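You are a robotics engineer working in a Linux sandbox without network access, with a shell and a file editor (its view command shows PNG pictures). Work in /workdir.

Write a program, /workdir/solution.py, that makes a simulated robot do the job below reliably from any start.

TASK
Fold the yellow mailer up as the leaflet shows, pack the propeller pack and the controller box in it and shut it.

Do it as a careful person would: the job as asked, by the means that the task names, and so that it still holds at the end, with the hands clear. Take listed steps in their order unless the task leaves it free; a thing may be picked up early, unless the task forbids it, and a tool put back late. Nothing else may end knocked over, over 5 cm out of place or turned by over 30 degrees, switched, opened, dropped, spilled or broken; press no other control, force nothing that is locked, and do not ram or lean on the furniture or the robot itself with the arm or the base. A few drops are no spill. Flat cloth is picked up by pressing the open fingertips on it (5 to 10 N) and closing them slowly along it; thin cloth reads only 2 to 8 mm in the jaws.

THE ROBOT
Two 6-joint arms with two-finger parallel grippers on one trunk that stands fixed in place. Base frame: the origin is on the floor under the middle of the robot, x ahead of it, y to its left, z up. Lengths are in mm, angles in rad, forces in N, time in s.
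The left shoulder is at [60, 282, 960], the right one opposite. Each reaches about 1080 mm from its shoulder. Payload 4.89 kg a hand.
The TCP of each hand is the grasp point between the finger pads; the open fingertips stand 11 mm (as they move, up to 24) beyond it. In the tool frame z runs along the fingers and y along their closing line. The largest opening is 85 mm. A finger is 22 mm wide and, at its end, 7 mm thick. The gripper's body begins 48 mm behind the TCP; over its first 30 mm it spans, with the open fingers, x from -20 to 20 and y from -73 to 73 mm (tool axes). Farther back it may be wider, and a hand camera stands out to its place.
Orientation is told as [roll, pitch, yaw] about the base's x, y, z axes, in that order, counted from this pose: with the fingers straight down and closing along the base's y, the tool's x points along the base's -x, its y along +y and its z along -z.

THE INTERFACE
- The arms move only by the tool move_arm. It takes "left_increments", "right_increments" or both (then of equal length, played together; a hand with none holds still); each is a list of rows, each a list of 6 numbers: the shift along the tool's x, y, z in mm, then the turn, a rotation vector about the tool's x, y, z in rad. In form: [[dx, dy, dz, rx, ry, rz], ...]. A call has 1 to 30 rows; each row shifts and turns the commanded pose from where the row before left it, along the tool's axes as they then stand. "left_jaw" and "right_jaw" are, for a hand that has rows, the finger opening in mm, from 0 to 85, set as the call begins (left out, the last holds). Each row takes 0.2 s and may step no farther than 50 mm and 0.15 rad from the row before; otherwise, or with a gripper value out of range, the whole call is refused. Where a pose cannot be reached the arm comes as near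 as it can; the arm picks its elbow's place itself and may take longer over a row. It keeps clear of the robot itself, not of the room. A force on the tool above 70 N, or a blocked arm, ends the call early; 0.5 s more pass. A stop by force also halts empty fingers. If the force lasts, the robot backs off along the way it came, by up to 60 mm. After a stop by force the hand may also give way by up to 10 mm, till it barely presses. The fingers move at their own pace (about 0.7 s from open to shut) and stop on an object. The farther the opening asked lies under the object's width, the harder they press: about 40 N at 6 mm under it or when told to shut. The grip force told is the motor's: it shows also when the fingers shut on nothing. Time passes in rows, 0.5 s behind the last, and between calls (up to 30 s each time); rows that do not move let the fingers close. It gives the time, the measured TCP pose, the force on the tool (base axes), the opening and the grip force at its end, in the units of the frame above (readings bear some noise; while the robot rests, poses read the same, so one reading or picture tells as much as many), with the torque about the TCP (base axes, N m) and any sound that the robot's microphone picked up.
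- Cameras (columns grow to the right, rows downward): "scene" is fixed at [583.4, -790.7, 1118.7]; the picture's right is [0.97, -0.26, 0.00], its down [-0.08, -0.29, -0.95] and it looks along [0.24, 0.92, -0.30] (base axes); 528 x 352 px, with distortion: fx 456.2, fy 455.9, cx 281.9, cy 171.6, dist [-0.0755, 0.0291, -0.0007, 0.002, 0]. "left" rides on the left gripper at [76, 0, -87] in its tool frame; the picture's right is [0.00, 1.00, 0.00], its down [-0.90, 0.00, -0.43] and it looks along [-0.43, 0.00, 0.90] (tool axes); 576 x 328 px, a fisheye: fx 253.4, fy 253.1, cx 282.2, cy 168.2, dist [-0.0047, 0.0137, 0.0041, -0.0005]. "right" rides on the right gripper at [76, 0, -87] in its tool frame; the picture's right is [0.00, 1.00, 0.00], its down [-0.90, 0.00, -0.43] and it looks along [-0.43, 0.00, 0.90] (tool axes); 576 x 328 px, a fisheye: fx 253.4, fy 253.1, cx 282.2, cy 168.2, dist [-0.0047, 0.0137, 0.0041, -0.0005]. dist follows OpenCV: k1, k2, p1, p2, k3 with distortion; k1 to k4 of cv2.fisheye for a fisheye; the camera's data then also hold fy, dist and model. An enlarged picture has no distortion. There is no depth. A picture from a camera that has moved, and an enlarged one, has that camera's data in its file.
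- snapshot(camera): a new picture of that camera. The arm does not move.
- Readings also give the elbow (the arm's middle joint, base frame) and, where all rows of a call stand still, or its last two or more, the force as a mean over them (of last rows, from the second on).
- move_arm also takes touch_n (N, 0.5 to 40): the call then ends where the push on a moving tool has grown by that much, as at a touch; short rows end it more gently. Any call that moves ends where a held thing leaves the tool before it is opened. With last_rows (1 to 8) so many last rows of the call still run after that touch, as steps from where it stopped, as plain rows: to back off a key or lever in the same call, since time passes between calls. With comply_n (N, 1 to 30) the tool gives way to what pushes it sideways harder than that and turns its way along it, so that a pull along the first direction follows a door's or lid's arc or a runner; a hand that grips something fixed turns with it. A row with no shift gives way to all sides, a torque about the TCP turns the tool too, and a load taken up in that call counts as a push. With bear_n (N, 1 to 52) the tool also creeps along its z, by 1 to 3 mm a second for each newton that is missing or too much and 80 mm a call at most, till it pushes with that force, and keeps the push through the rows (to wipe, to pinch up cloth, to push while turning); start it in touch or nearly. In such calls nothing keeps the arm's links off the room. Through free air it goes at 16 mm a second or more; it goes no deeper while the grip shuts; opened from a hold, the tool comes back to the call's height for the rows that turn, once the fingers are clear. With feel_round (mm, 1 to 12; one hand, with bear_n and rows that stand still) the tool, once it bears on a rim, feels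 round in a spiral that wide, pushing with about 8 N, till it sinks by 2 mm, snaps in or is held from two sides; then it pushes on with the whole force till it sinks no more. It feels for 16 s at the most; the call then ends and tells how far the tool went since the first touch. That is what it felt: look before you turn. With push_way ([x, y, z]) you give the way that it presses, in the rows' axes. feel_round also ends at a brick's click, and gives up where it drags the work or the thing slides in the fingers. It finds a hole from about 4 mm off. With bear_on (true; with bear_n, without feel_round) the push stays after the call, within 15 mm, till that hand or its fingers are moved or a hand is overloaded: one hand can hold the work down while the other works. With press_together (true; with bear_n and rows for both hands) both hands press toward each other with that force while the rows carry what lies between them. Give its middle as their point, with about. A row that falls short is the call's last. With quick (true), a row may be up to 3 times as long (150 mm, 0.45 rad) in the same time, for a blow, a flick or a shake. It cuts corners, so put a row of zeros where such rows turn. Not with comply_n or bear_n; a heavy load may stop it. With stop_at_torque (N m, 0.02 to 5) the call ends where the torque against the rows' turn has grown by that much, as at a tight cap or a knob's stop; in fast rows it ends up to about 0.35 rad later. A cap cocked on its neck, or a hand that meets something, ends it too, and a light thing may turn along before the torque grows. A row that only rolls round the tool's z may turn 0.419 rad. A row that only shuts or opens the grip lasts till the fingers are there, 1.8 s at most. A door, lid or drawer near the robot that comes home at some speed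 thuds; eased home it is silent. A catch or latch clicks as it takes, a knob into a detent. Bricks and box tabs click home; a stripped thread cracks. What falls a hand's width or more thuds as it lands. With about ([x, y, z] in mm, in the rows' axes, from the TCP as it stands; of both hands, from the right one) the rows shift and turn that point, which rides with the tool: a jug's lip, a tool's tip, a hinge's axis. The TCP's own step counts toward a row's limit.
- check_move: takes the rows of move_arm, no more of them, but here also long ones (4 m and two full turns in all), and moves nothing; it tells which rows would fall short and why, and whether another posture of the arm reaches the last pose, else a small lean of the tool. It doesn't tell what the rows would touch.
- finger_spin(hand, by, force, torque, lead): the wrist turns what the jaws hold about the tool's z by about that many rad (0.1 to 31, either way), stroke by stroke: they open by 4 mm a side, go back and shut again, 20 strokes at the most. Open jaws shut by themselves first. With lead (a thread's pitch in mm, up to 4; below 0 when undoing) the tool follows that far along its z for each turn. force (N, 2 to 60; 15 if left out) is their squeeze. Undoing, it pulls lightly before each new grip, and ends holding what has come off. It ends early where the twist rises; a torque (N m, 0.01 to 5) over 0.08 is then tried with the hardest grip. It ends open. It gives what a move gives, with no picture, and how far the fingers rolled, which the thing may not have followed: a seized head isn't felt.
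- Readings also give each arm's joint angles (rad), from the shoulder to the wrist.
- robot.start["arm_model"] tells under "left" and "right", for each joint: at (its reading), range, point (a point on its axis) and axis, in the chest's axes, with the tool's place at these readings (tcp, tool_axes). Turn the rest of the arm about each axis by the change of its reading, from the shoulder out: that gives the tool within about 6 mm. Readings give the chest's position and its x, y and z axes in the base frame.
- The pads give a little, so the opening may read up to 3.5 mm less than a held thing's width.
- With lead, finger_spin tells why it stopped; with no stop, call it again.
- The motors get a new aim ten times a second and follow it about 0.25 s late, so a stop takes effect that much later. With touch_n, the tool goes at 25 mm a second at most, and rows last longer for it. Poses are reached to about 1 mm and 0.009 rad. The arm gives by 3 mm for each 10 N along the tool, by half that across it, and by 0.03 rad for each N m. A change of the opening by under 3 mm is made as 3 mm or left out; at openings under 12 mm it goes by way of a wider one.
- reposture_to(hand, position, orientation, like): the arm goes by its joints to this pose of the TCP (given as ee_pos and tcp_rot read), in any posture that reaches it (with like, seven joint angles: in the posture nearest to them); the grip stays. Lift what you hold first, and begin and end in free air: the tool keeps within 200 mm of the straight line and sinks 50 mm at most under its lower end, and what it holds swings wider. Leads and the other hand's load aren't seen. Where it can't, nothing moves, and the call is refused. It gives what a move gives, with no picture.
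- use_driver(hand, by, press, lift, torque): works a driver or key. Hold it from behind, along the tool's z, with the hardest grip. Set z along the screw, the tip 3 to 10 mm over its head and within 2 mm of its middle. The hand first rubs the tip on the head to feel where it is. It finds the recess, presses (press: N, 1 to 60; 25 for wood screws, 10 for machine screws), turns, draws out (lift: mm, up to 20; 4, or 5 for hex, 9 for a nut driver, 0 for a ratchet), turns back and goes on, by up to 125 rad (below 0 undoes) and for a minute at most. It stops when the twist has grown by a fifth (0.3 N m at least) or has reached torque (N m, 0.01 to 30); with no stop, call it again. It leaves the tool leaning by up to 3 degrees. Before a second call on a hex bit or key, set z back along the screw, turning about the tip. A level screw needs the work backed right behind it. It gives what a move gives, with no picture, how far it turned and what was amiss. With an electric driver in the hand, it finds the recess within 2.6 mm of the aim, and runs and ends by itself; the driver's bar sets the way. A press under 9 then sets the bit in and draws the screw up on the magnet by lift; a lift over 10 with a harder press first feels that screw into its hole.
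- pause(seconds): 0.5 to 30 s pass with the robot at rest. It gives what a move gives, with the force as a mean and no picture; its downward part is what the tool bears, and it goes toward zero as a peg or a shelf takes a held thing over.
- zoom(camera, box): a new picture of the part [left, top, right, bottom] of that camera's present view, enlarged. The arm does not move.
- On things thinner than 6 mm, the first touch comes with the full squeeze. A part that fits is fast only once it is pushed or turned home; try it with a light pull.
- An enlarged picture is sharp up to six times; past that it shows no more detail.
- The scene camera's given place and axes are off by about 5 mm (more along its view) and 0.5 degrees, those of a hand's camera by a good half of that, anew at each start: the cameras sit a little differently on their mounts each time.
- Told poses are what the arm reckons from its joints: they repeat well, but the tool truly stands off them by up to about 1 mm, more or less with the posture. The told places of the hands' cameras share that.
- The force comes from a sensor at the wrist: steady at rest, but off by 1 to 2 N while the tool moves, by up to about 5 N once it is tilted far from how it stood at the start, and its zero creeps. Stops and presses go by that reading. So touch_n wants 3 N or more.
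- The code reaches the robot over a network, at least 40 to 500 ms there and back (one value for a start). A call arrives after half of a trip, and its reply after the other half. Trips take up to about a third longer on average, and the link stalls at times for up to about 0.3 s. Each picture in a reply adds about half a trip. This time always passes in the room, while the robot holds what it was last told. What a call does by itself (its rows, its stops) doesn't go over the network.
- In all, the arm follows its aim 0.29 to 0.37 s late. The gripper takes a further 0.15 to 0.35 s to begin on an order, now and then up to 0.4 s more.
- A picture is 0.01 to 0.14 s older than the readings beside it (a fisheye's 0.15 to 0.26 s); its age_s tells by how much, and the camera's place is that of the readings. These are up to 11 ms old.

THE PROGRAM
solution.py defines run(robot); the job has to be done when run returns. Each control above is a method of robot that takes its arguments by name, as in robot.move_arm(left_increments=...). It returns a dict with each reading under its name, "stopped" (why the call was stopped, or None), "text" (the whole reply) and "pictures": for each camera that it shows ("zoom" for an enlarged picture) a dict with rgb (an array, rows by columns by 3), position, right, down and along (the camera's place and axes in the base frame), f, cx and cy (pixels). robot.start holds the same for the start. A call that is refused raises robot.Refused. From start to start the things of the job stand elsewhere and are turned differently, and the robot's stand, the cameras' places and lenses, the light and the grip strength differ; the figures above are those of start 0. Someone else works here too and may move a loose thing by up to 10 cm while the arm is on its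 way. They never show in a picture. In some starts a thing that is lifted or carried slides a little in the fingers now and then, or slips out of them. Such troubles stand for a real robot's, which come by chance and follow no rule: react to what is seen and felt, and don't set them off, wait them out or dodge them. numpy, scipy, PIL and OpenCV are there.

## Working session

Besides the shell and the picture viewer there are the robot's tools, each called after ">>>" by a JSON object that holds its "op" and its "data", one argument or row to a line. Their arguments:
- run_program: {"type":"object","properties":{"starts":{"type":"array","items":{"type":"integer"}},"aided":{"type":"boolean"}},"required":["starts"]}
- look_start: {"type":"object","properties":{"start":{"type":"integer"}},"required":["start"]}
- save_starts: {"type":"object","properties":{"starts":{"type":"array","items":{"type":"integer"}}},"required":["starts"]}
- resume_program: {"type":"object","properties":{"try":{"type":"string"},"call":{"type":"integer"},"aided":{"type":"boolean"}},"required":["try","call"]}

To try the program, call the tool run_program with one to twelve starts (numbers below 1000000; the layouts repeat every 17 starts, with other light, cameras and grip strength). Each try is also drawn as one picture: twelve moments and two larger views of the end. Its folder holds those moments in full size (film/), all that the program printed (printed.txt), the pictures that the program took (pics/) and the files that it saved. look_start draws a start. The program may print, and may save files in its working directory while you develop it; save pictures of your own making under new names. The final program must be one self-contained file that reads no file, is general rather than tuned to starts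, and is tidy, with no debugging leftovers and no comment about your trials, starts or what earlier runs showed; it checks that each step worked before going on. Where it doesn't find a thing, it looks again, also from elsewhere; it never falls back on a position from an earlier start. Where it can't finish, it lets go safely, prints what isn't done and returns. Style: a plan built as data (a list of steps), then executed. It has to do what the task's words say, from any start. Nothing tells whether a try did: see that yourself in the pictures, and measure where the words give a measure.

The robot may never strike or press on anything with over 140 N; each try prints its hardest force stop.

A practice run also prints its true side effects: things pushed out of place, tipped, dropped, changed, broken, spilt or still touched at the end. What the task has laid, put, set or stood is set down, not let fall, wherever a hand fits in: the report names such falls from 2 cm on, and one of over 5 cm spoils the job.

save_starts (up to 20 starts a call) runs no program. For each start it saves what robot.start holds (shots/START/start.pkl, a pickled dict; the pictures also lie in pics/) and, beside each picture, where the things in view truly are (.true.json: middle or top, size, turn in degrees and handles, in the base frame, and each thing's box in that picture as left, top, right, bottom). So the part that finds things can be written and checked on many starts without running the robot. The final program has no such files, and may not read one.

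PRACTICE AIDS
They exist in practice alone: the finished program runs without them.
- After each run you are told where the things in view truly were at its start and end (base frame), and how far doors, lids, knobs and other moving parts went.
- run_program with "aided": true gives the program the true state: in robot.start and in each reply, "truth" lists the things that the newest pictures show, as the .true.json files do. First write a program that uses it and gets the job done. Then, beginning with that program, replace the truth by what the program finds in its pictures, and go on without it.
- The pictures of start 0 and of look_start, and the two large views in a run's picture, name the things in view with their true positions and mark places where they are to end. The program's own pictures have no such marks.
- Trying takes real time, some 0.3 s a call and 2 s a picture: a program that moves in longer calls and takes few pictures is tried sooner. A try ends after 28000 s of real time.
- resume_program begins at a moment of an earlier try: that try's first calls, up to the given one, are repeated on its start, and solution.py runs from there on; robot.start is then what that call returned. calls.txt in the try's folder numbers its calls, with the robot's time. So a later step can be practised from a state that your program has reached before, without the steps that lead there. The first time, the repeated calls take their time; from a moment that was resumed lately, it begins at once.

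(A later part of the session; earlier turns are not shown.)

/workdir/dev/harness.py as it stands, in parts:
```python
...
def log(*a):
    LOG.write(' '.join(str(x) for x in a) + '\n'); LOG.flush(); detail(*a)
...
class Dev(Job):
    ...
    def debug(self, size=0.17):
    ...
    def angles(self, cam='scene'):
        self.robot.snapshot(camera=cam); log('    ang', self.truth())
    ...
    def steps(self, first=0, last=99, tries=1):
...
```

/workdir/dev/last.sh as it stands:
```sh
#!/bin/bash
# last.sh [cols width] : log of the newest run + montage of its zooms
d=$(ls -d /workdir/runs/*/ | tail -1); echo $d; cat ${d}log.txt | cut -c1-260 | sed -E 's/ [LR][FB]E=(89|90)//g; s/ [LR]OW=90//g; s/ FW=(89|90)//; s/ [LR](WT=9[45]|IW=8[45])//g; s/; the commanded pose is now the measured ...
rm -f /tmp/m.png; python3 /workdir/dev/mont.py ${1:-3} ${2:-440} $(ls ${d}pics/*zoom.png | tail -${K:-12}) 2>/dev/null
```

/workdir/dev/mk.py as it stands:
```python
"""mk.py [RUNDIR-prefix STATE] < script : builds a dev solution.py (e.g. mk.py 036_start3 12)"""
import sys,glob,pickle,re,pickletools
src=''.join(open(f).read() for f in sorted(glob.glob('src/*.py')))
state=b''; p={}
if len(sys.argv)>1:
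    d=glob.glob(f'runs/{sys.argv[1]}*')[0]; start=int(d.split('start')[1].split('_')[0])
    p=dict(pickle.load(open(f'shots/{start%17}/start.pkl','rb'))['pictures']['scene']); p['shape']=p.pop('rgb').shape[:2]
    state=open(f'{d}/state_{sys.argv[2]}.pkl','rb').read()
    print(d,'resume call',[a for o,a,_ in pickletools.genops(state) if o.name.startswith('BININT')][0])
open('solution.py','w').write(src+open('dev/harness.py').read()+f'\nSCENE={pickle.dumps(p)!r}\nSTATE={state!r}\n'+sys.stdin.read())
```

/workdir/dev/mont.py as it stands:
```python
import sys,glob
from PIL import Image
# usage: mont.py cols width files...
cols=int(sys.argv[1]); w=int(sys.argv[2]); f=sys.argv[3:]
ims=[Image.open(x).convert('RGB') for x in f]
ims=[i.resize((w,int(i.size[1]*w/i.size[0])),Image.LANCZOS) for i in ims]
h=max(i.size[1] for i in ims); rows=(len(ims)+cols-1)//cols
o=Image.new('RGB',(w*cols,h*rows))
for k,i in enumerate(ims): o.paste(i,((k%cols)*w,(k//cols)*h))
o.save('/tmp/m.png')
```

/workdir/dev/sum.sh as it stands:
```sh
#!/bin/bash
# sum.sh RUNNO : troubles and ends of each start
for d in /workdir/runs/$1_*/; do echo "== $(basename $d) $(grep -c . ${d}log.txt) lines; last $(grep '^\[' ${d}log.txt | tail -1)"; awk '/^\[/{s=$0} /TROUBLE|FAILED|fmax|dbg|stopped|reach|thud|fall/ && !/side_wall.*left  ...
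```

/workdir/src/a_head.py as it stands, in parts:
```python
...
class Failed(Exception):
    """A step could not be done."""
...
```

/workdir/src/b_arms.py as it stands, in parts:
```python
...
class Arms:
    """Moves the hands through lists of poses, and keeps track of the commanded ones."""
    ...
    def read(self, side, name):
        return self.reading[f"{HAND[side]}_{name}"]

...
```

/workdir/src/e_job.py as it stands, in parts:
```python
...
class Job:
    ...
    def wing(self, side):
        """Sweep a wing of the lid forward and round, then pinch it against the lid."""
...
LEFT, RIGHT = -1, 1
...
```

>>> {"op": "run_program", "data": {
  "starts": [0,6,8,12,2,4],
  "aided": true
}}

```text
start 0: the program ran to its end; ended at 995 s after 349 calls; force stops 0; side effects: none; picture: runs/045_start0/film.png
truly, at the start (base frame, mm): yellow mailer middle [730.0, -10.0, 752.0], turned -122.0 degrees; propeller pack middle [948.0, 307.0, 758.0], turned 28.0 degrees; yellow mailer inside top [733.0, -12.0, 753.0], turned -122.0 degrees; controller box middle [778.0, -283.0, 759.0], turned 90.0 degrees; yellow mailer right inner wall middle [629.0, -170.0, 752.0], turned to -0.0 degrees (shut 90.0, open 0.0); yellow mailer right wall top middle [647.0, -141.0, 752.0], turned to -0.0 degrees (shut 90.0, open 0.0); yellow mailer right front ear middle [603.0, -57.0, 752.0], turned to -0.0 degrees (shut 90.0, open 0.0); yellow mailer right outer wall middle [666.0, -111.0, 752.0], turned to 0.0 degrees (shut 90.0, open 0.0); yellow mailer left front ear middle [718.0, 125.0, 752.0], turned to -0.0 degrees (shut 90.0, open 0.0); yellow mailer right back ear middle [741.0, -144.0, 752.0], turned to -0.0 degrees (shut 90.0, open 0.0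); yellow mailer front wall middle [660.0, 34.0, 752.0], turned to -0.0 degrees (shut 90.0, open 0.0); yellow mailer left wall top middle [812.0, 121.0, 752.0], turned to -0.0 degrees (shut 90.0, open 0.0); yellow mailer left inner wall middle [830.0, 150.0, 752.0], turned to -0.0 degrees (shut 90.0, open 0.0); yellow mailer left outer wall middle [794.0, 92.0, 752.0], turned to 0.0 degrees (shut 90.0, open 0.0); yellow mailer right lid wing middle [815.0, -182.0, 752.0], turned to -0.0 degrees (shut 90.0, open 0.0)
truly, at the end (base frame, mm): yellow mailer middle [681.0, 41.0, 751.0], turned -89.0 degrees; propeller pack middle [675.0, 41.0, 779.0], turned -90.0 degrees; yellow mailer inside top [685.0, 41.0, 753.0], turned -89.0 degrees; controller box middle [685.0, 41.0, 762.0], turned -178.0 degrees; yellow mailer right wall top middle [682.0, -44.0, 814.0], turned to 91.9 degrees (shut 90.0, open 0.0); yellow mailer left wall top middle [680.0, 126.0, 814.0], turned to 93.4 degrees (shut 90.0, open 0.0); yellow mailer right lid wing middle [683.0, -36.0, 789.0], turned to 90.1 degrees (shut 90.0, open 0.0); yellow mailer right outer wall middle [682.0, -48.0, 783.0], turned to 89.6 degrees (shut 90.0, open 0.0); yellow mailer right inner wall middle [682.0, -40.0, 784.0], turned to 87.4 degrees (shut 90.0, open 0.0); yellow mailer left lid wing middle [681.0, 118.0, 789.0], turned to 89.0 degrees (shut 90.0, open 0.0); yellow mailer left outer wall middle [680.0, 130.0, 783.0], turned to 89.6 degrees (shut 90.0, open 0.0); yellow mailer left inner wall middle [680.0, 122.0, 783.0], turned to 86.0 degrees (shut 90.0, open 0.0); yellow mailer lid middle [681.0, 41.0, 812.0], turned to 91.4 degrees (shut 90.0, open 0.0)
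truly, parts that move: yellow mailer right inner wall turns from 90 (shut) to 0 (open) degrees: -0 at the start, -0 to 99.8 on the way, 87.4 at the end; yellow mailer right wall top turns from 90 (shut) to 0 (open) degrees: -0 at the start, -0 to 99.3 on the way, 91.9 at the end; yellow mailer right front ear turns from 90 (shut) to 0 (open) degrees: -0 at the start, -23.9 to 159.1 on the way, 89.4 at the end; yellow mailer right outer wall turns from 90 (shut) to 0 (open) degrees: 0 at the start, 0 to 90.4 on the way, 89.6 at the end; yellow mailer left front ear turns from 90 (shut) to 0 (open) degrees: -0 at the start, -23.9 to 160.4 on the way, 89.4 at the end; yellow mailer right back ear turns from 90 (shut) to 0 (open) degrees: -0 at the start, -30.6 to 152.7 on the way, 89.5 at the end; yellow mailer front wall turns from 90 (shut) to 0 (open) degrees: -0 at the start, -2.6 to 145 on the way, 89.2 at the end; yellow mailer left wall top turns from 90 (shut) to 0 (open) degrees: -0 at the start, -0 to 99.5 on the way, 93.4 at the end

start 6: the program ran to its end; ended at 1030 s after 366 calls; force stops 0; side effects: none; picture: runs/045_start6/film.png
truly, at the start (base frame, mm): yellow mailer middle [828.0, 77.0, 752.0], turned 33.0 degrees; propeller pack middle [877.0, 488.0, 758.0], turned -85.0 degrees; yellow mailer inside top [826.0, 81.0, 753.0], turned 33.0 degrees; controller box middle [870.0, -183.0, 759.0], turned 52.0 degrees; yellow mailer left inner wall middle [670.0, -26.0, 752.0], turned to -0.0 degrees (shut 90.0, open 0.0); yellow mailer tuck flap middle [696.0, 280.0, 751.0], turned to 0.0 degrees (shut 90.0, open 0.0); yellow mailer left wall top middle [699.0, -8.0, 752.0], turned to -0.0 degrees (shut 90.0, open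 0.0); yellow mailer left lid wing middle [655.0, 160.0, 752.0], turned to -0.0 degrees (shut 90.0, open 0.0); yellow mailer left outer wall middle [728.0, 12.0, 752.0], turned to 0.0 degrees (shut 90.0, open 0.0); yellow mailer left back ear middle [694.0, 87.0, 752.0], turned to -0.0 degrees (shut 90.0, open 0.0); yellow mailer left front ear middle [783.0, -50.0, 752.0], turned to -0.0 degrees (shut 90.0, open 0.0); yellow mailer lid middle [738.0, 215.0, 752.0], turned to -0.0 degrees (shut 90.0, open 0.0)
truly, at the end (base frame, mm): yellow mailer middle [729.0, 38.0, 751.0], turned -86.0 degrees; propeller pack middle [723.0, 40.0, 779.0], turned 95.0 degrees; yellow mailer inside top [733.0, 38.0, 753.0], turned -86.0 degrees; controller box middle [732.0, 36.0, 762.0], turned 6.0 degrees; yellow mailer right wall top middle [736.0, -47.0, 814.0], turned to 90.7 degrees (shut 90.0, open 0.0); yellow mailer left wall top middle [723.0, 123.0, 814.0], turned to 94.5 degrees (shut 90.0, open 0.0); yellow mailer right lid wing middle [737.0, -39.0, 789.0], turned to 89.0 degrees (shut 90.0, open 0.0); yellow mailer right outer wall middle [736.0, -50.0, 783.0], turned to 89.6 degrees (shut 90.0, open 0.0); yellow mailer right inner wall middle [735.0, -43.0, 784.0], turned to 88.7 degrees (shut 90.0, open 0.0); yellow mailer left lid wing middle [725.0, 115.0, 789.0], turned to 89.0 degrees (shut 90.0, open 0.0); yellow mailer left outer wall middle [723.0, 126.0, 783.0], turned to 89.6 degrees (shut 90.0, open 0.0); yellow mailer left inner wall middle [723.0, 119.0, 783.0], turned to 84.8 degrees (shut 90.0, open 0.0)
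truly, parts that move: yellow mailer left inner wall turns from 90 (shut) to 0 (open) degrees: -0 at the start, -0 to 109.7 on the way, 84.8 at the end; yellow mailer tuck flap turns from 90 (shut) to 0 (open) degrees: 0 at the start, 0 to 154.5 on the way, 88.3 at the end; yellow mailer left wall top turns from 90 (shut) to 0 (open) degrees: -0 at the start, -0 to 99.4 on the way, 94.5 at the end; yellow mailer left lid wing turns from 90 (shut) to 0 (open) degrees: -0 at the start, -0.1 to 149.8 on the way, 89 at the end; yellow mailer left outer wall turns from 90 (shut) to 0 (open) degrees: 0 at the start, 0 to 90.4 on the way, 89.6 at the end; yellow mailer left back ear turns from 90 (shut) to 0 (open) degrees: -0 at the start, -41.9 to 147.5 on the way, 89.5 at the end; yellow mailer left front ear turns from 90 (shut) to 0 (open) degrees: -0 at the start, -22.8 to 163.5 on the way, 89.5 at the end; yellow mailer lid turns from 90 (shut) to 0 (open) degrees: -0 at the start, -34.2 to 91.4 on the way, 91.3 at the end

start 8: the program ran to its end; ended at 959 s after 340 calls; force stops 0; side effects: none; picture: runs/045_start8/film.png
truly, at the start (base frame, mm): yellow mailer middle [721.0, 57.0, 751.0], turned -77.0 degrees; propeller pack middle [772.0, 348.0, 758.0], turned -11.0 degrees; yellow mailer inside top [725.0, 58.0, 753.0], turned -77.0 degrees; controller box middle [910.0, -124.0, 759.0], turned -168.0 degrees; yellow mailer left inner wall middle [678.0, 241.0, 751.0], turned to -0.0 degrees (shut 90.0, open 0.0); yellow mailer left wall top middle [686.0, 208.0, 751.0], turned to -0.0 degrees (shut 90.0, open 0.0); yellow mailer left outer wall middle [694.0, 174.0, 751.0], turned to -0.0 degrees (shut 90.0, open 0.0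); yellow mailer right front ear middle [666.0, -66.0, 751.0], turned to -0.0 degrees (shut 90.0, open 0.0); yellow mailer left front ear middle [617.0, 143.0, 751.0], turned to -0.0 degrees (shut 90.0, open 0.0); red plug middle [651.0, -403.0, 757.0], turned 0.0 degrees; yellow mailer left back ear middle [776.0, 180.0, 751.0], turned to 0.0 degrees (shut 90.0, open 0.0); yellow mailer right inner wall middle [764.0, -127.0, 751.0], turned to -0.0 degrees (shut 90.0, open 0.0); yellow mailer right wall top middle [756.0, -94.0, 751.0], turned to -0.0 degrees (shut 90.0, open 0.0); yellow mailer right outer wall middle [748.0, -60.0, 751.0], turned to -0.0 degrees (shut 90.0, open 0.0); yellow mailer front wall middle [640.0, 38.0, 751.0], turned to 0.0 degrees (shut 90.0, open 0.0); yellow plug middle [714.0, -410.0, 756.0], turned 0.0 degrees
truly, at the end (base frame, mm): yellow mailer middle [682.0, 41.0, 751.0], turned -88.0 degrees; propeller pack middle [677.0, 41.0, 779.0], turned -89.0 degrees; yellow mailer inside top [686.0, 41.0, 753.0], turned -88.0 degrees; controller box middle [687.0, 40.0, 762.0], turned -177.0 degrees; yellow mailer right wall top middle [685.0, -44.0, 815.0], turned to 90.2 degrees (shut 90.0, open 0.0); yellow mailer left wall top middle [679.0, 126.0, 814.0], turned to 92.8 degrees (shut 90.0, open 0.0); yellow mailer right lid wing middle [686.0, -36.0, 789.0], turned to 89.3 degrees (shut 90.0, open 0.0); yellow mailer right outer wall middle [685.0, -48.0, 783.0], turned to 89.6 degrees (shut 90.0, open 0.0); yellow mailer right inner wall middle [685.0, -40.0, 784.0], turned to 89.1 degrees (shut 90.0, open 0.0); yellow mailer left lid wing middle [681.0, 118.0, 789.0], turned to 89.0 degrees (shut 90.0, open 0.0); yellow mailer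 left outer wall middle [679.0, 129.0, 783.0], turned to 89.6 degrees (shut 90.0, open 0.0); yellow mailer left inner wall middle [679.0, 122.0, 784.0], turned to 86.6 degrees (shut 90.0, open 0.0); yellow mailer lid middle [682.0, 41.0, 812.0], turned to 91.4 degrees (shut 90.0, open 0.0)
truly, parts that move: yellow mailer left inner wall turns from 90 (shut) to 0 (open) degrees: -0 at the start, -0 to 109.6 on the way, 86.6 at the end; yellow mailer left wall top turns from 90 (shut) to 0 (open) degrees: -0 at the start, -0 to 99.5 on the way, 92.8 at the end; yellow mailer left outer wall turns from 90 (shut) to 0 (open) degrees: -0 at the start, -0 to 90.4 on the way, 89.6 at the end; yellow mailer right front ear turns from 90 (shut) to 0 (open) degrees: -0 at the start, -24.9 to 159.9 on the way, 89.4 at the end; yellow mailer left front ear turns from 90 (shut) to 0 (open) degrees: -0 at the start, -24.9 to 162.1 on the way, 89.4 at the end; yellow mailer left back ear turns from 90 (shut) to 0 (open) degrees: 0 at the start, -28.2 to 147.6 on the way, 89.5 at the end; yellow mailer right inner wall turns from 90 (shut) to 0 (open) degrees: -0 at the start, -0 to 110.3 on the way, 89.1 at the end; yellow mailer right wall top turns from 90 (shut) to 0 (open) degrees: -0 at the start, -0 to 99.2 on the way, 90.2 at the end

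start 12: the program ran to its end; ended at 955 s after 372 calls; force stops 0; side effects: none; picture: runs/045_start12/film.png
truly, at the start (base frame, mm): yellow mailer middle [800.0, 27.0, 752.0], turned 33.0 degrees; propeller pack middle [970.0, 287.0, 758.0], turned -109.0 degrees; yellow mailer inside top [798.0, 30.0, 753.0], turned 33.0 degrees; controller box middle [910.0, -300.0, 759.0], turned -51.0 degrees; yellow mailer left lid wing middle [627.0, 111.0, 752.0], turned to -0.0 degrees (shut 90.0, open 0.0); yellow mailer tuck flap middle [670.0, 230.0, 752.0], turned to 0.0 degrees (shut 90.0, open 0.0); yellow mailer lid middle [712.0, 165.0, 752.0], turned to 0.0 degrees (shut 90.0, open 0.0); yellow mailer left back ear middle [666.0, 37.0, 752.0], turned to -0.0 degrees (shut 90.0, open 0.0); red plug middle [701.0, -503.0, 757.0], turned 0.0 degrees; yellow mailer back wall middle [755.0, 97.0, 752.0], turned to -0.1 degrees (shut 90.0, open 0.0); yellow mailer right lid wing middle [796.0, 219.0, 752.0], turned to -0.0 degrees (shut 90.0, open 0.0); yellow mailer left wall top middle [670.0, -57.0, 752.0], turned to -0.0 degrees (shut 90.0, open 0.0); yellow mailer left outer wall middle [699.0, -38.0, 752.0], turned to -0.0 degrees (shut 90.0, open 0.0); yellow mailer left inner wall middle [641.0, -75.0, 752.0], turned to -0.0 degrees (shut 90.0, open 0.0)
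truly, at the end (base frame, mm): yellow mailer middle [735.0, 35.0, 751.0], turned -92.0 degrees; propeller pack middle [729.0, 36.0, 779.0], turned 88.0 degrees; yellow mailer inside top [739.0, 35.0, 753.0], turned -92.0 degrees; controller box middle [739.0, 35.0, 762.0], turned -1.0 degrees; yellow mailer right wall top middle [732.0, -50.0, 814.0], turned to 92.6 degrees (shut 90.0, open 0.0); yellow mailer left wall top middle [738.0, 120.0, 815.0], turned to 89.6 degrees (shut 90.0, open 0.0); yellow mailer right lid wing middle [734.0, -43.0, 789.0], turned to 89.0 degrees (shut 90.0, open 0.0); yellow mailer right outer wall middle [732.0, -54.0, 783.0], turned to 89.6 degrees (shut 90.0, open 0.0); yellow mailer right inner wall middle [732.0, -47.0, 784.0], turned to 86.7 degrees (shut 90.0, open 0.0); yellow mailer left lid wing middle [739.0, 112.0, 789.0], turned to 89.1 degrees (shut 90.0, open 0.0); yellow mailer left outer wall middle [738.0, 123.0, 783.0], turned to 89.6 degrees (shut 90.0, open 0.0)
truly, parts that move: yellow mailer left lid wing turns from 90 (shut) to 0 (open) degrees: -0 at the start, -0.3 to 153.3 on the way, 89.1 at the end; yellow mailer tuck flap turns from 90 (shut) to 0 (open) degrees: 0 at the start, 0 to 153.7 on the way, 88.1 at the end; yellow mailer lid turns from 90 (shut) to 0 (open) degrees: 0 at the start, -34.7 to 91.5 on the way, 91.5 at the end; yellow mailer left back ear turns from 90 (shut) to 0 (open) degrees: -0 at the start, -27.9 to 145.7 on the way, 89.5 at the end; yellow mailer back wall turns from 90 (shut) to 0 (open) degrees: -0.1 at the start, -1.2 to 146.9 on the way, 91.2 at the end; yellow mailer right lid wing turns from 90 (shut) to 0 (open) degrees: -0 at the start, -0.6 to 155.2 on the way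, 89 at the end; yellow mailer left wall top turns from 90 (shut) to 0 (open) degrees: -0 at the start, -0 to 98.2 on the way, 89.6 at the end; yellow mailer left outer wall turns from 90 (shut) to 0 (open) degrees: -0 at the start, -0 to 90.4 on the way, 89.6 at the end

start 2: the program ran to its end; ended at 960 s after 341 calls; force stops 0; side effects: none; picture: runs/045_start2/film.png
truly, at the start (base frame, mm): yellow mailer middle [797.0, -49.0, 752.0], turned -2.0 degrees; propeller pack middle [732.0, 334.0, 758.0], turned -6.0 degrees; yellow mailer inside top [798.0, -45.0, 753.0], turned -2.0 degrees; controller box middle [862.0, -325.0, 759.0], turned -41.0 degrees; red plug middle [651.0, -452.0, 757.0], turned 0.0 degrees; yellow plug middle [715.0, -460.0, 756.0], turned 0.0 degrees; yellow mailer left lid wing middle [704.0, 119.0, 752.0], turned to -0.0 degrees (shut 90.0, open 0.0); yellow mailer left back ear middle [693.0, 37.0, 752.0], turned to -0.0 degrees (shut 90.0, open 0.0); yellow mailer tuck flap middle [807.0, 193.0, 752.0], turned to 0.0 degrees (shut 90.0, open 0.0); yellow mailer lid middle [804.0, 115.0, 752.0], turned to 0.0 degrees (shut 90.0, open 0.0); yellow mailer left front ear middle [687.0, -126.0, 752.0], turned to -0.0 degrees (shut 90.0, open 0.0); yellow mailer left inner wall middle [609.0, -41.0, 752.0], turned to -0.0 degrees (shut 90.0, open 0.0); yellow mailer left wall top middle [643.0, -43.0, 752.0], turned to -0.0 degrees (shut 90.0, open 0.0); yellow mailer back wall middle [801.0, 34.0, 752.0], turned to -0.1 degrees (shut 90.0, open 0.0); yellow mailer front wall middle [794.0, -132.0, 752.0], turned to -0.0 degrees (shut 90.0, open 0.0); yellow mailer left outer wall middle [678.0,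 -44.0, 752.0], turned to -0.0 degrees (shut 90.0, open 0.0)
truly, at the end (base frame, mm): yellow mailer middle [745.0, -14.0, 751.0], turned -114.0 degrees; propeller pack middle [732.0, 6.0, 779.0], turned -114.0 degrees; yellow mailer inside top [749.0, -16.0, 753.0], turned -114.0 degrees; controller box middle [757.0, -14.0, 762.0], turned -23.0 degrees; yellow mailer front wall middle [698.0, 7.0, 783.0], turned to 90.0 degrees (shut 90.0, open 0.0); yellow mailer left wall top middle [779.0, 64.0, 814.0], turned to 94.1 degrees (shut 90.0, open 0.0); yellow mailer left inner wall middle [778.0, 61.0, 783.0], turned to 85.2 degrees (shut 90.0, open 0.0); yellow mailer left front ear middle [753.0, 76.0, 782.0], turned to 89.5 degrees (shut 90.0, open 0.0); yellow mailer back wall middle [793.0, -35.0, 783.0], turned to 89.0 degrees (shut 90.0, open 0.0); yellow mailer left outer wall middle [781.0, 67.0, 783.0], turned to 89.6 degrees (shut 90.0, open 0.0); yellow mailer right wall top middle [711.0, -92.0, 815.0], turned to 86.9 degrees (shut 90.0, open 0.0); yellow mailer lid middle [806.0, -41.0, 863.0], turned to -15.0 degrees (shut 90.0, open 0.0); yellow mailer right inner wall middle [713.0, -89.0, 784.0], turned to 92.4 degrees (shut 90.0, open 0.0); yellow mailer left lid wing middle [815.0, 35.0, 869.0], turned to 100.7 degrees (shut 90.0, open 0.0); yellow mailer right outer wall middle [710.0, -95.0, 783.0], turned to 89.6 degrees (shut 90.0, open 0.0); yellow mailer right lid wing middle [766.0, -132.0, 862.0], turned to 0.0 degrees (shut 90.0, open 0.0)
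truly, parts that move: yellow mailer left lid wing turns from 90 (shut) to 0 (open) degrees: -0 at the start, -0.2 to 172 on the way, 100.7 at the end; yellow mailer left back ear turns from 90 (shut) to 0 (open) degrees: -0 at the start, -44.1 to 144.9 on the way, 89.4 at the end; yellow mailer tuck flap turns from 90 (shut) to 0 (open) degrees: 0 at the start, -1.3 to 1.2 on the way, -1.2 at the end; yellow mailer lid turns from 90 (shut) to 0 (open) degrees: 0 at the start, -32.3 to 34.2 on the way, -15 at the end; yellow mailer left front ear turns from 90 (shut) to 0 (open) degrees: -0 at the start, -24.2 to 163.7 on the way, 89.5 at the end; yellow mailer left inner wall turns from 90 (shut) to 0 (open) degrees: -0 at the start, -0 to 100.4 on the way, 85.2 at the end; yellow mailer left wall top turns from 90 (shut) to 0 (open) degrees: -0 at the start, -0 to 95.3 on the way, 94.1 at the end; yellow mailer back wall turns from 90 (shut) to 0 (open) degrees: -0.1 at the start, -1.7 to 150.9 on the way, 89 at the end

start 4: the program ran to its end; ended at 1092 s after 374 calls; force stops 0; side effects: none; picture: runs/045_start4/film.png
truly, at the start (base frame, mm): yellow mailer middle [805.0, -47.0, 752.0], turned 29.0 degrees; propeller pack middle [788.0, 425.0, 758.0], turned 176.0 degrees; yellow mailer inside top [803.0, -44.0, 753.0], turned 29.0 degrees; controller box middle [818.0, -273.0, 759.0], turned -76.0 degrees; yellow mailer left inner wall middle [639.0, -139.0, 752.0], turned to -0.0 degrees (shut 90.0, open 0.0); yellow mailer left wall top middle [669.0, -122.0, 752.0], turned to -0.0 degrees (shut 90.0, open 0.0); yellow mailer left outer wall middle [700.0, -105.0, 752.0], turned to 0.0 degrees (shut 90.0, open 0.0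); yellow mailer left front ear middle [750.0, -171.0, 752.0], turned to -0.0 degrees (shut 90.0, open 0.0); yellow mailer left back ear middle [671.0, -28.0, 752.0], turned to -0.0 degrees (shut 90.0, open 0.0); red plug middle [651.0, -453.0, 757.0], turned 0.0 degrees; yellow mailer left lid wing middle [638.0, 48.0, 752.0], turned to -0.0 degrees (shut 90.0, open 0.0)
truly, at the end (base frame, mm): yellow mailer middle [681.0, 35.0, 751.0], turned -91.0 degrees; propeller pack middle [676.0, 36.0, 779.0], turned 88.0 degrees; yellow mailer inside top [685.0, 35.0, 753.0], turned -91.0 degrees; controller box middle [686.0, 35.0, 762.0], turned -1.0 degrees; yellow mailer right wall top middle [679.0, -50.0, 814.0], turned to 93.2 degrees (shut 90.0, open 0.0); yellow mailer left wall top middle [683.0, 121.0, 814.0], turned to 93.4 degrees (shut 90.0, open 0.0); yellow mailer right lid wing middle [680.0, -42.0, 789.0], turned to 89.0 degrees (shut 90.0, open 0.0); yellow mailer right outer wall middle [679.0, -53.0, 783.0], turned to 89.6 degrees (shut 90.0, open 0.0); yellow mailer right inner wall middle [679.0, -46.0, 783.0], turned to 86.1 degrees (shut 90.0, open 0.0); yellow mailer left lid wing middle [684.0, 113.0, 789.0], turned to 89.0 degrees (shut 90.0, open 0.0); yellow mailer left outer wall middle [683.0, 124.0, 783.0], turned to 89.6 degrees (shut 90.0, open 0.0); yellow mailer left inner wall middle [683.0, 117.0, 783.0], turned to 85.9 degrees (shut 90.0, open 0.0); yellow mailer lid middle [681.0, 35.0, 812.0], turned to 91.4 degrees (shut 90.0, open 0.0)
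truly, parts that move: yellow mailer left inner wall turns from 90 (shut) to 0 (open) degrees: -0 at the start, -0 to 99.5 on the way, 85.9 at the end; yellow mailer left wall top turns from 90 (shut) to 0 (open) degrees: -0 at the start, -0 to 99.5 on the way, 93.4 at the end; yellow mailer left outer wall turns from 90 (shut) to 0 (open) degrees: 0 at the start, 0 to 90.4 on the way, 89.6 at the end; yellow mailer left front ear turns from 90 (shut) to 0 (open) degrees: -0 at the start, -24.1 to 161.4 on the way, 89.5 at the end; yellow mailer left back ear turns from 90 (shut) to 0 (open) degrees: -0 at the start, -34.4 to 154.1 on the way, 89.5 at the end; yellow mailer left lid wing turns from 90 (shut) to 0 (open) degrees: -0 at the start, -0.3 to 155.6 on the way, 89 at the end; yellow mailer front wall turns from 90 (shut) to 0 (open) degrees: -0 at the start, -4.2 to 145.1 on the way, 89.2 at the end; yellow mailer tuck flap turns from 90 (shut) to 0 (open) degrees: 0 at the start, 0 to 153.7 on the way, 88.2 at the end
```

```bash
cd /workdir; dev/sum.sh 045
```

```text
== 045_start0 71 lines; last [24] @344 end
[24] @344 end
    dbg LID=91 LW=89 RW=90 box [681.0, 41.0] -89.0 tilt 0 err [-0.4  1.2 -0.7] 
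== 045_start12 79 lines; last [24] @367 end
[19] @241 pack green
      #254 carry:658 stopped in row 13 (left hand): the held thing left the tool
  TROUBLE stopped in row 13 (left hand): the held thing left the tool
    dbg LID=-17 box [731.0, 35.0] -92.0 tilt 0 err [ 0.6  0.6 -1. ] 
[24] @367 end
    dbg LW=89 RW=89 box [735.0, 35.0] -92.0 tilt 0 err [ 0.3  0.4 -0.3] 
== 045_start2 83 lines; last [19] @272 pack green
[8] @49 back_wall
  TROUBLE the back wall stands at 84 degrees
    dbg BW=86 LBE=-13 RBE=-13 box [665.0, 33.0] -93.0 tilt 0 err [-1.1  0.7  0.1] 
[13] @142 side_wall 1
    fmax 56
[14] @170 side_wall -1
  TROUBLE the left outer wall stands at 71 degrees
    dbg LID=14 LW=99 RWT=87 box [679.0, 33.0] -91.0 tilt 0 err [ 0.9  1.4 -0.3] 
    fmax 53
[19] @272 pack green
  TROUBLE the propeller pack is not in the fingers
    dbg LID=-15 LW=101 RWT=87 box [703.0, -3.0] -108.0 tilt 0 err [-16.7  36.6  15.1] 
  TROUBLE the fingers do not get round the propeller pack
    dbg LID=-14 LW=101 RWT=87 box [719.0, -6.0] -108.0 tilt 0 err [-19.6   3.7   3.3] 
== 045_start4 78 lines; last [24] @369 end
[18] @212 pack blue
      #225 carry:658 stopped in row 6 (right hand): the held thing left the tool
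  TROUBLE stopped in row 6 (right hand): the held thing left the tool
    dbg LID=-17 box [677.0, 35.0] -92.0 tilt 0 err [ 1.1 -0.3 -0.1] 
[24] @369 end
    dbg LID=91 LW=89 RW=89 box [681.0, 35.0] -91.0 tilt 0 err [ 0.6  1.7 -0.8] 
== 045_start6 75 lines; last [24] @361 end
[8] @54 back_wall
  TROUBLE the back wall stands at 84 degrees
    dbg BW=87 LBE=-13 RBE=-13 box [719.0, 35.0] -92.0 tilt 0 err [-2.1  1.   0.7] 
[24] @361 end
    dbg LW=89 RW=89 box [729.0, 38.0] -86.0 tilt 0 err [-0.2  2.3 -0.1] 
== 045_start8 68 lines; last [24] @335 end
[24] @335 end
    dbg LW=89 RW=89 box [682.0, 41.0] -88.0 tilt 0 err [ 0.3  1.9 -0.3] 
```

```bash
cd /workdir; rm -rf src_stage4; cp -r src src_stage4
sed -n '/^\[12\]/,/^\[15\]/p' runs/045_start2/detail.txt | cut -c1-125 | grep -v "inspect\|release\|withdraw" | sed 's/side_wall/sw/' | head -64
```

```text
[12] @134 square_back 1
  #135 428.2 hover:518 R FL [-0.7, 0.9, 9.5] w3.2 FR [-0.1, -1.3, 1.1] w0.0
  #136 431.1 square_back:811 R FL [-0.8, 0.1, 9.5] w3.2 FR [1.6, -4.7, 1.3] w0.0
  #137 433.8 square_back:812 R FL [-0.6, 0.8, 9.3] w3.2 FR [2.6, -5.0, 1.1] w0.0
  #138 435.6 square_back:813 R FL [-1.0, 2.3, 9.1] w2.9 FR [1.3, -4.1, 0.5] w0.0
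    #142 saw BW=94 LID=-5 FW=92 | LBE=82 LFE=93 LW=27 RBE=87 RFE=93 box [676.0, 35.0] -92.0 tilt 0 err [-0.6 -0.   0.2]
[13] @142 sw 1
  #143 450.9 hover:518 R FL [-0.8, 1.0, 9.1] w2.9 FR [0.4, -2.3, 0.2] w0.0
  #144 454.9 hover:518 R FL [-1.1, 1.3, 9.7] w2.9 FR [1.2, -3.2, 1.6] w0.0
  #145 457.5 sw:837 L FL [0.2, -0.4, 1.1] w2.9 FR [1.0, -3.3, 1.6] w0.0
  #146 458.9 sw:838 R FL [0.1, 1.0, 0.6] w2.9 FR [2.5, -5.5, 1.4] w0.0
  #147 461.8 sw:839 L FL [-2.1, 1.3, 8.4] w2.9 FR [2.4, -4.5, 0.8] w0.0
  #148 467.9 sw:840 R FL [1.9, 8.3, 6.3] w4.0 FR [1.3, -15.4, 12.5] w0.0
  #149 469.7 sw:843 R FL [-0.1, 6.9, 6.5] w4.0 FR [-0.2, -5.1, 4.5] w20.9
  #150 471.5 sw:843 R FL [-0.6, 3.9, 6.6] w3.2 FR [-0.5, -0.7, 2.1] w42.1
  #151 473.3 sw:843 R FL [-0.5, 3.7, 6.5] w3.2 FR [-0.5, -1.2, 2.5] w62.3
  #152 476.1 sw:844 R FL [0.8, 4.6, 5.4] w3.2 FR [-2.8, -18.5, 29.6] w62.3
  #153 478.0 sw:846 R FL [0.2, 8.7, 5.4] w3.6 FR [-0.8, -21.2, 30.6] w42.5
  #154 480.4 sw:846 R FL [1.1, 8.1, 4.3] w3.6 FR [-4.8, -21.1, 51.6] w42.5
  #155 482.2 sw:846 R FL [1.1, 7.6, 4.2] w3.6 FR [-3.7, -11.3, 53.4] w33.1
  #156 484.1 sw:846 R FL [1.2, 6.7, 4.3] w3.6 FR [-3.0, -2.6, 52.4] w25.2
  #157 485.6 sw:846 R FL [1.3, 3.8, 4.6] w3.6 FR [-4.5, 2.9, 50.5] w18.0
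  #158 487.9 sw:846 R FL [1.1, 3.0, 4.0] w3.6 FR [-3.0, 5.4, 48.6] w14.4
  #159 491.6 sw:847 R FL [5.6, -4.4, 4.4] w3.2 FR [-3.9, 3.5, 7.3] w14.0
  #160 494.0 sw:849 R FL [5.3, -2.5, 5.0] w3.2 FR [-5.7, 1.0, 6.5] w9.7
  #161 496.2 sw:849 R FL [6.3, -2.5, 3.6] w3.2 FR [-4.9, -0.5, 20.8] w9.7
  #162 498.6 sw:849 R FL [2.3, -0.1, 5.3] w3.2 FR [-2.2, -1.3, 19.5] w13.3
      #162 sw:849 heard: click
  #163 500.9 sw:849 R FL [2.0, -0.4, 5.2] w3.2 FR [-1.6, -0.4, 7.3] w9.7
    #170 saw BW=93 LID=4 FW=90 ROW=93 RWT=90 RIW=90 | LBE=82 LFE=93 LID=9 box [678.0, 34.0] -92.0 tilt 0 err [1.8 0.2 1.6]
    fmax 56
[14] @170 sw -1
  #171 521.9 hover:518 L FL [-0.7, 0.7, 0.3] w0.0 FR [1.5, -2.9, 7.6] w9.7
  #172 525.9 hover:518 L FL [-0.4, 0.8, 1.4] w0.0 FR [1.3, -2.4, 7.6] w9.7
  #173 528.5 sw:837 R FL [-0.1, 0.6, 1.6] w0.0 FR [1.1, -3.0, 2.0] w9.7
  #174 529.9 sw:838 L FL [-0.5, 3.9, 2.0] w0.0 FR [0.9, -5.6, 0.5] w9.7
  #175 532.7 sw:839 R FL [-0.4, 1.1, 0.7] w0.0 FR [1.6, -3.3, 7.2] w9.7
  #176 538.9 sw:840 L FL [-0.9, 3.7, 1.4] w0.0 FR [2.3, -6.0, 5.2] w9.7
  #177 540.7 sw:843 L FL [-0.6, 0.2, 0.8] w20.9 FR [1.1, -4.0, 5.3] w9.7
  #178 542.5 sw:843 L FL [-0.8, 0.3, 0.9] w42.1 FR [1.1, -3.9, 5.4] w9.7
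  #179 544.3 sw:843 L FL [0.4, 0.3, 0.5] w61.9 FR [1.0, -3.8, 5.7] w9.7
  #180 547.1 sw:844 L FL [-1.4, 17.6, 25.0] w61.9 FR [3.6, -9.2, 8.0] w9.7
  #181 549.0 sw:846 L FL [0.8, 18.8, 20.7] w42.5 FR [3.5, -13.5, 8.5] w9.7
  #182 551.4 sw:846 L FL [-7.6, 22.2, 47.6] w42.5 FR [3.2, -14.7, 5.1] w9.7
  #183 553.2 sw:846 L FL [-12.7, 11.3, 44.4] w34.6 FR [4.4, -13.7, 5.9] w9.7
  #184 555.4 sw:846 L FL [-1.8, 2.7, 2.2] w23.8 FR [1.3, -2.0, 5.9] w9.7
      #184 sw:846 stopped in row 4 (left hand): the held thing left the tool; the commanded pose is now the measured o
  #185 557.8 sw:846 LR FL [-13.8, 13.4, 29.4] w24.5 FR [11.1, -12.1, 6.8] w10.8
  #186 560.1 sw:846 L FL [-8.5, 5.3, 25.1] w21.2 FR [12.4, -10.5, 8.6] w11.2
  #187 561.7 sw:846 L FL [-11.2, 1.3, 25.9] w20.9 FR [9.5, -7.1, 5.0] w11.2
  #188 564.9 sw:847 L FL [-0.5, -1.6, -0.7] w11.5 FR [2.1, -2.5, 3.5] w10.1
      #188 sw:847 heard: click stopped in row 9 (left hand): the held thing left the tool; the commanded pose is now t
  #189 566.9 sw:847 LR FL [0.9, -2.9, 0.4] w14.0 FR [1.2, -2.3, 6.0] w10.1
  #190 569.3 sw:849 L FL [-0.8, 0.9, 0.5] w10.1 FR [2.0, -3.4, 6.2] w9.7
  #191 571.5 sw:849 L FL [-5.4, 0.4, 16.1] w10.1 FR [1.7, -4.2, 7.9] w9.7
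  #192 573.9 sw:849 L FL [-3.5, -1.9, 20.4] w13.3 FR [3.1, -3.1, 2.1] w9.7
  #193 576.2 sw:849 L FL [-0.3, 1.4, 5.1] w10.1 FR [1.7, -3.7, 5.9] w9.7
    #200 saw BW=91 LID=11 FW=92 LOW=71 LWT=90 LIW=89 | LID=14 LW=99 RWT=87 box [679.0, 33.0] -91.0 tilt 0 err [ 0.9  1.4 -0.3
  TROUBLE the left outer wall stands at 71 degrees
    dbg LID=14 LW=99 RWT=87 box [679.0, 33.0] -91.0 tilt 0 err [ 0.9  1.4 -0.3] [array([-85. ,  23.2,  17.2]), array([120.8, 
    #212 saw BW=92 LID=11 FW=91 LOW=91 LWT=90 LIW=90 | LID=13 LW=98 RWT=87 box [680.0, 34.0] -91.0 tilt 0 err [-0.1  1.1  0. 
    fmax 53
[15] @212 open_lid
```

```bash
cd /workdir && for s in 2 0 4 6 8 12; do echo "-- $s"; sed -n '/^\[8\]/,/^\[15\]/p' runs/045_start$s/log.txt | grep "^\[\|saw" | sed -E 's/ @[0-9]+.*//; s/ box .*//; s/ +#[0-9]+ saw (BW=[0-9]+ LID=-?[0-9]+)[^|]*\|/ \1 |/; s/ [LR][FB]E=-?[0-9]+//g; s/ [LR](WT|IW)=[0-9]+//g' | tr '\n' ' '; echo; done; sed -n '/^\[10\]/,/^\[12\]/p' runs/045_start2/detail.txt | grep "ear:" | cut -c1-110; grep -H fmax runs/04[45]*/log.txt | cut -c1-60
```

```text
-- 2
[8]  BW=84 LID=5 | BW=86  BW=82 LID=6 | BW=86  BW=89 LID=3 | [9]  BW=81 LID=5 | BW=84 FW=86 [10]  BW=83 LID=-7 | BW=78 [11]  BW=88 LID=-7 | BW=83 LW=27 [12]  BW=94 LID=-5 | LW=27 [13]  BW=93 LID=4 | LID=9 [14]  BW=91 LID=11 | LID=14 LW=99  BW=92 LID=11 | LID=13 LW=98 [15] 
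-- 0
[8]  BW=85 LID=5 | BW=87 [9]  BW=82 LID=5 | BW=85 FW=86 [10]  BW=81 LID=1 | BW=82 [11]  BW=81 LID=2 | BW=82 [12]  BW=87 LID=2 | [13]  BW=89 LID=1 | [14]  BW=89 LID=1 | [15] 
-- 4
[8]  BW=85 LID=5 | [9]  BW=81 LID=6 | BW=85 FW=86 [10]  BW=81 LID=2 | BW=81 [11]  BW=80 LID=-1 | BW=79 [12]  BW=89 LID=-0 | [13]  BW=89 LID=0 | [14]  BW=91 LID=-1 | [15] 
-- 6
[8]  BW=84 LID=5 | BW=87  BW=83 LID=6 | BW=86  BW=88 LID=3 | [9]  BW=82 LID=5 | BW=84 FW=86 [10]  BW=79 LID=0 | BW=79 [11]  BW=81 LID=-2 | BW=79 [12]  BW=92 LID=-2 | [13]  BW=90 LID=-2 | [14]  BW=93 LID=-5 |  [15] 
-- 8
[8]  BW=85 LID=3 | BW=87 [9]  BW=83 LID=4 | BW=84 FW=86 [10]  BW=80 LID=-2 | BW=78 [11]  BW=82 LID=-0 | BW=81 LW=5 [12]  BW=88 LID=-0 | BW=87 LW=5 [13]  BW=91 LID=-2 | [14]  BW=91 LID=-1 | LW=5 [15] 
-- 12
[8]  BW=85 LID=4 | BW=87 [9]  BW=81 LID=5 | BW=83 FW=86 [10]  BW=83 LID=0 | BW=82 [11]  BW=80 LID=1 | BW=80 [12]  BW=87 LID=2 | BW=87 [13]  BW=89 LID=1 | [14]  BW=89 LID=-0 |  [15] 
  #101 320.7 ear:794 L FL [-1.2, 1.0, 1.0] w0.0 FR [-1.0, -2.6, 12.0] w2.9
  #102 327.7 ear:795 L FL [0.1, 2.7, 0.6] w0.0 FR [-0.1, -9.9, 10.1] w3.2
  #103 330.3 ear:795 L FL [-0.2, 2.5, 0.8] w0.0 FR [-0.5, -8.8, 10.9] w3.2
  #104 333.5 ear:796 L FL [-0.4, 1.2, 0.3] w0.0 FR [0.2, -5.3, 9.9] w3.2
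  #105 335.7 ear:794 L FL [-0.5, 0.9, 1.3] w0.0 FR [-0.3, -5.3, 11.0] w3.2
  #106 342.7 ear:795 L FL [0.8, 4.1, 0.2] w0.0 FR [0.2, -4.4, 10.4] w3.2
  #107 345.3 ear:795 L FL [1.0, 3.8, 0.2] w0.0 FR [0.0, -4.2, 10.6] w3.2
  #108 348.5 ear:796 L FL [-0.4, 0.8, 0.6] w0.0 FR [0.5, -4.4, 9.8] w3.2
  #123 383.9 ear:794 R FL [-2.4, 0.5, 10.6] w2.9 FR [0.9, -3.8, 0.9] w0.0
  #124 391.0 ear:795 R FL [-1.9, 0.6, 9.7] w2.9 FR [1.3, -5.5, 1.9] w0.0
  #125 393.6 ear:795 R FL [-2.1, 0.8, 9.8] w2.9 FR [1.4, -5.4, 2.4] w0.0
  #126 396.9 ear:796 R FL [-1.8, 1.6, 9.9] w2.9 FR [1.1, -3.5, -0.3] w0.0
  #127 399.1 ear:794 R FL [-2.1, 0.5, 10.3] w2.9 FR [2.7, -4.0, 0.9] w0.0
  #128 406.1 ear:795 R FL [-1.5, 0.6, 9.9] w3.2 FR [2.1, -4.6, 0.9] w0.0
  #129 408.7 ear:795 R FL [-1.0, 1.0, 9.3] w3.2 FR [1.5, -4.1, 1.6] w0.0
  #130 411.9 ear:796 R FL [-0.8, 1.1, 9.4] w3.2 FR [1.9, -3.4, 0.1] w0.0
runs/045_start2/log.txt:    fmax 56
runs/045_start2/log.txt:    fmax 53
```

```bash
cd /workdir
python3 dev/mk.py 045_start2 13 <<'E'
def script(j):
    go=Arms.go
    def g(a,side,*way,**k):
        if len(way)>20:
            for i in range(0,len(way),5): go(a,side,*way[i:i+5],**k); j.angles('left'); log(a.read(1,'force'))
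            j.debug()
        else: go(a,side,*way,**k)
        if k.get('step')==6 and len(way)==2: j.angles('left'); j.debug(); raise Failed('stop')
    Arms.go=g
    j.angles('left'); j.steps(13,13)
E
```

```text
runs/045_start2 resume call 142
```

>>> {"op": "resume_program", "data": {
  "try": "045_start2",
  "call": 142,
  "aided": true
}}

```text
start 2: the program ran to its end; ended at 485 s after 26 calls; force stops 0; side effects: mailer front is still touched; mailer lid is still touched; mailer flap is still touched; mailer right inner is still touched; picture: runs/046_start2/film.png
truly, at the start (base frame, mm): yellow mailer middle [797.0, -49.0, 752.0], turned -2.0 degrees; propeller pack middle [732.0, 334.0, 758.0], turned -6.0 degrees; yellow mailer inside top [798.0, -45.0, 753.0], turned -2.0 degrees; controller box middle [862.0, -325.0, 759.0], turned -41.0 degrees; red plug middle [651.0, -452.0, 757.0], turned 0.0 degrees; yellow plug middle [715.0, -460.0, 756.0], turned 0.0 degrees; yellow mailer left lid wing middle [704.0, 119.0, 752.0], turned to -0.0 degrees (shut 90.0, open 0.0); yellow mailer left back ear middle [693.0, 37.0, 752.0], turned to -0.0 degrees (shut 90.0, open 0.0); yellow mailer tuck flap middle [807.0, 193.0, 752.0], turned to 0.0 degrees (shut 90.0, open 0.0); yellow mailer lid middle [804.0, 115.0, 752.0], turned to 0.0 degrees (shut 90.0, open 0.0); yellow mailer left front ear middle [687.0, -126.0, 752.0], turned to -0.0 degrees (shut 90.0, open 0.0); yellow mailer left inner wall middle [609.0, -41.0, 752.0], turned to -0.0 degrees (shut 90.0, open 0.0); yellow mailer left wall top middle [643.0, -43.0, 752.0], turned to -0.0 degrees (shut 90.0, open 0.0); yellow mailer back wall middle [801.0, 34.0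, 752.0], turned to -0.1 degrees (shut 90.0, open 0.0); yellow mailer front wall middle [794.0, -132.0, 752.0], turned to -0.0 degrees (shut 90.0, open 0.0); yellow mailer left outer wall middle [678.0, -44.0, 752.0], turned to -0.0 degrees (shut 90.0, open 0.0)
truly, at the end (base frame, mm): yellow mailer middle [676.0, 36.0, 751.0], turned -91.0 degrees; propeller pack middle [797.0, 408.0, 758.0], turned 0.0 degrees; yellow mailer inside top [680.0, 36.0, 753.0], turned -91.0 degrees; controller box middle [862.0, -325.0, 759.0], turned -41.0 degrees; yellow mailer right wall top middle [674.0, -48.0, 814.0], turned to 90.4 degrees (shut 90.0, open 0.0); yellow mailer right inner wall middle [675.0, -14.0, 809.0], turned to 10.0 degrees (shut 90.0, open 0.0); yellow mailer front wall middle [624.0, 38.0, 783.0], turned to 89.0 degrees (shut 90.0, open 0.0); yellow mailer right outer wall middle [674.0, -52.0, 783.0], turned to 90.4 degrees (shut 90.0, open 0.0); yellow mailer right back ear middle [703.0, -49.0, 782.0], turned to 90.0 degrees (shut 90.0, open 0.0); yellow mailer right front ear middle [645.0, -47.0, 782.0], turned to 92.7 degrees (shut 90.0, open 0.0); yellow mailer left front ear middle [648.0, 121.0, 782.0], turned to 93.2 degrees (shut 90.0, open 0.0); yellow mailer right lid wing middle [725.0, -65.0, 864.0], turned to 0.0 degrees (shut 90.0, open 0.0); yellow mailer left back ear middle [707.0, 124.0, 782.0], turned to 82.2 degrees (shut 90.0, open 0.0); yellow mailer lid middle [727.0, 35.0, 864.0], turned to 1.2 degrees (shut 90.0, open 0.0); yellow mailer back wall middle [728.0, 35.0, 783.0], turned to 89.6 degrees (shut 90.0, open 0.0); yellow mailer left outer wall middle [679.0, 156.0, 752.0], turned to 0.4 degrees (shut 90.0, open 0.0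)
truly, parts that move: yellow mailer left lid wing turns from 90 (shut) to 0 (open) degrees: -0 at the start, -0.2 to 53.5 on the way, 27.3 at the end; yellow mailer left back ear turns from 90 (shut) to 0 (open) degrees: -0 at the start, -44.1 to 144.9 on the way, 82.2 at the end; yellow mailer tuck flap turns from 90 (shut) to 0 (open) degrees: 0 at the start, 0 to 1.2 on the way, 0.1 at the end; yellow mailer lid turns from 90 (shut) to 0 (open) degrees: 0 at the start, -10.3 to 4.8 on the way, 1.2 at the end; yellow mailer left front ear turns from 90 (shut) to 0 (open) degrees: -0 at the start, -24.2 to 163.7 on the way, 93.2 at the end; yellow mailer left inner wall turns from 90 (shut) to 0 (open) degrees: -0 at the start, -0 to -0 on the way, -0 at the end; yellow mailer left wall top turns from 90 (shut) to 0 (open) degrees: -0 at the start, -0 to 0.8 on the way, 0.8 at the end; yellow mailer back wall turns from 90 (shut) to 0 (open) degrees: -0.1 at the start, -1.7 to 150.9 on the way, 89.6 at the end
```

```bash
cd /workdir && K=2 dev/last.sh 2 560 | sed 's/ box .*//' | cut -c1-120
```

```text
/workdir/runs/046_start2/
    ang LBE=82 LFE=93 LW=27 RBE=87 RFE=93
[13] @143 side_wall 1
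    ang LBE=82 LFE=93 LW=27 RFE=93 RIW=8 ROW=30 RWT=8
[0.8, -4.2, -0.5]
    ang LBE=82 LFE=93 RBE=87 RFE=93 RIW=7 ROW=58 RWT=8
[1.1, -4.2, 1.0]
    ang LBE=82 LFE=93 RFE=93 RIW=6 ROW=85 RWT=7
[-0.1, -3.3, 1.4]
    ang LBE=82 LFE=93 RFE=93 RIW=12 RWT=14
[0.7, -4.2, 1.6]
    ang LBE=82 LFE=93 RFE=93 RIW=12 RWT=32
[0.4, -11.4, 8.6]
    ang LBE=82 LFE=93 RFE=93 RIW=11 RWT=33
[1.9, -14.6, 11.0]
    dbg LBE=82 LFE=93 RFE=93 RIW=11 RWT=33
    ang LBE=82 LFE=93 RFE=93 RIW=10
    dbg LBE=82 LFE=93 RFE=93 RIW=10
  TROUBLE stop
    dbg LBE=82 LFE=93 RFE=93 RIW=10
FAILED stop
```

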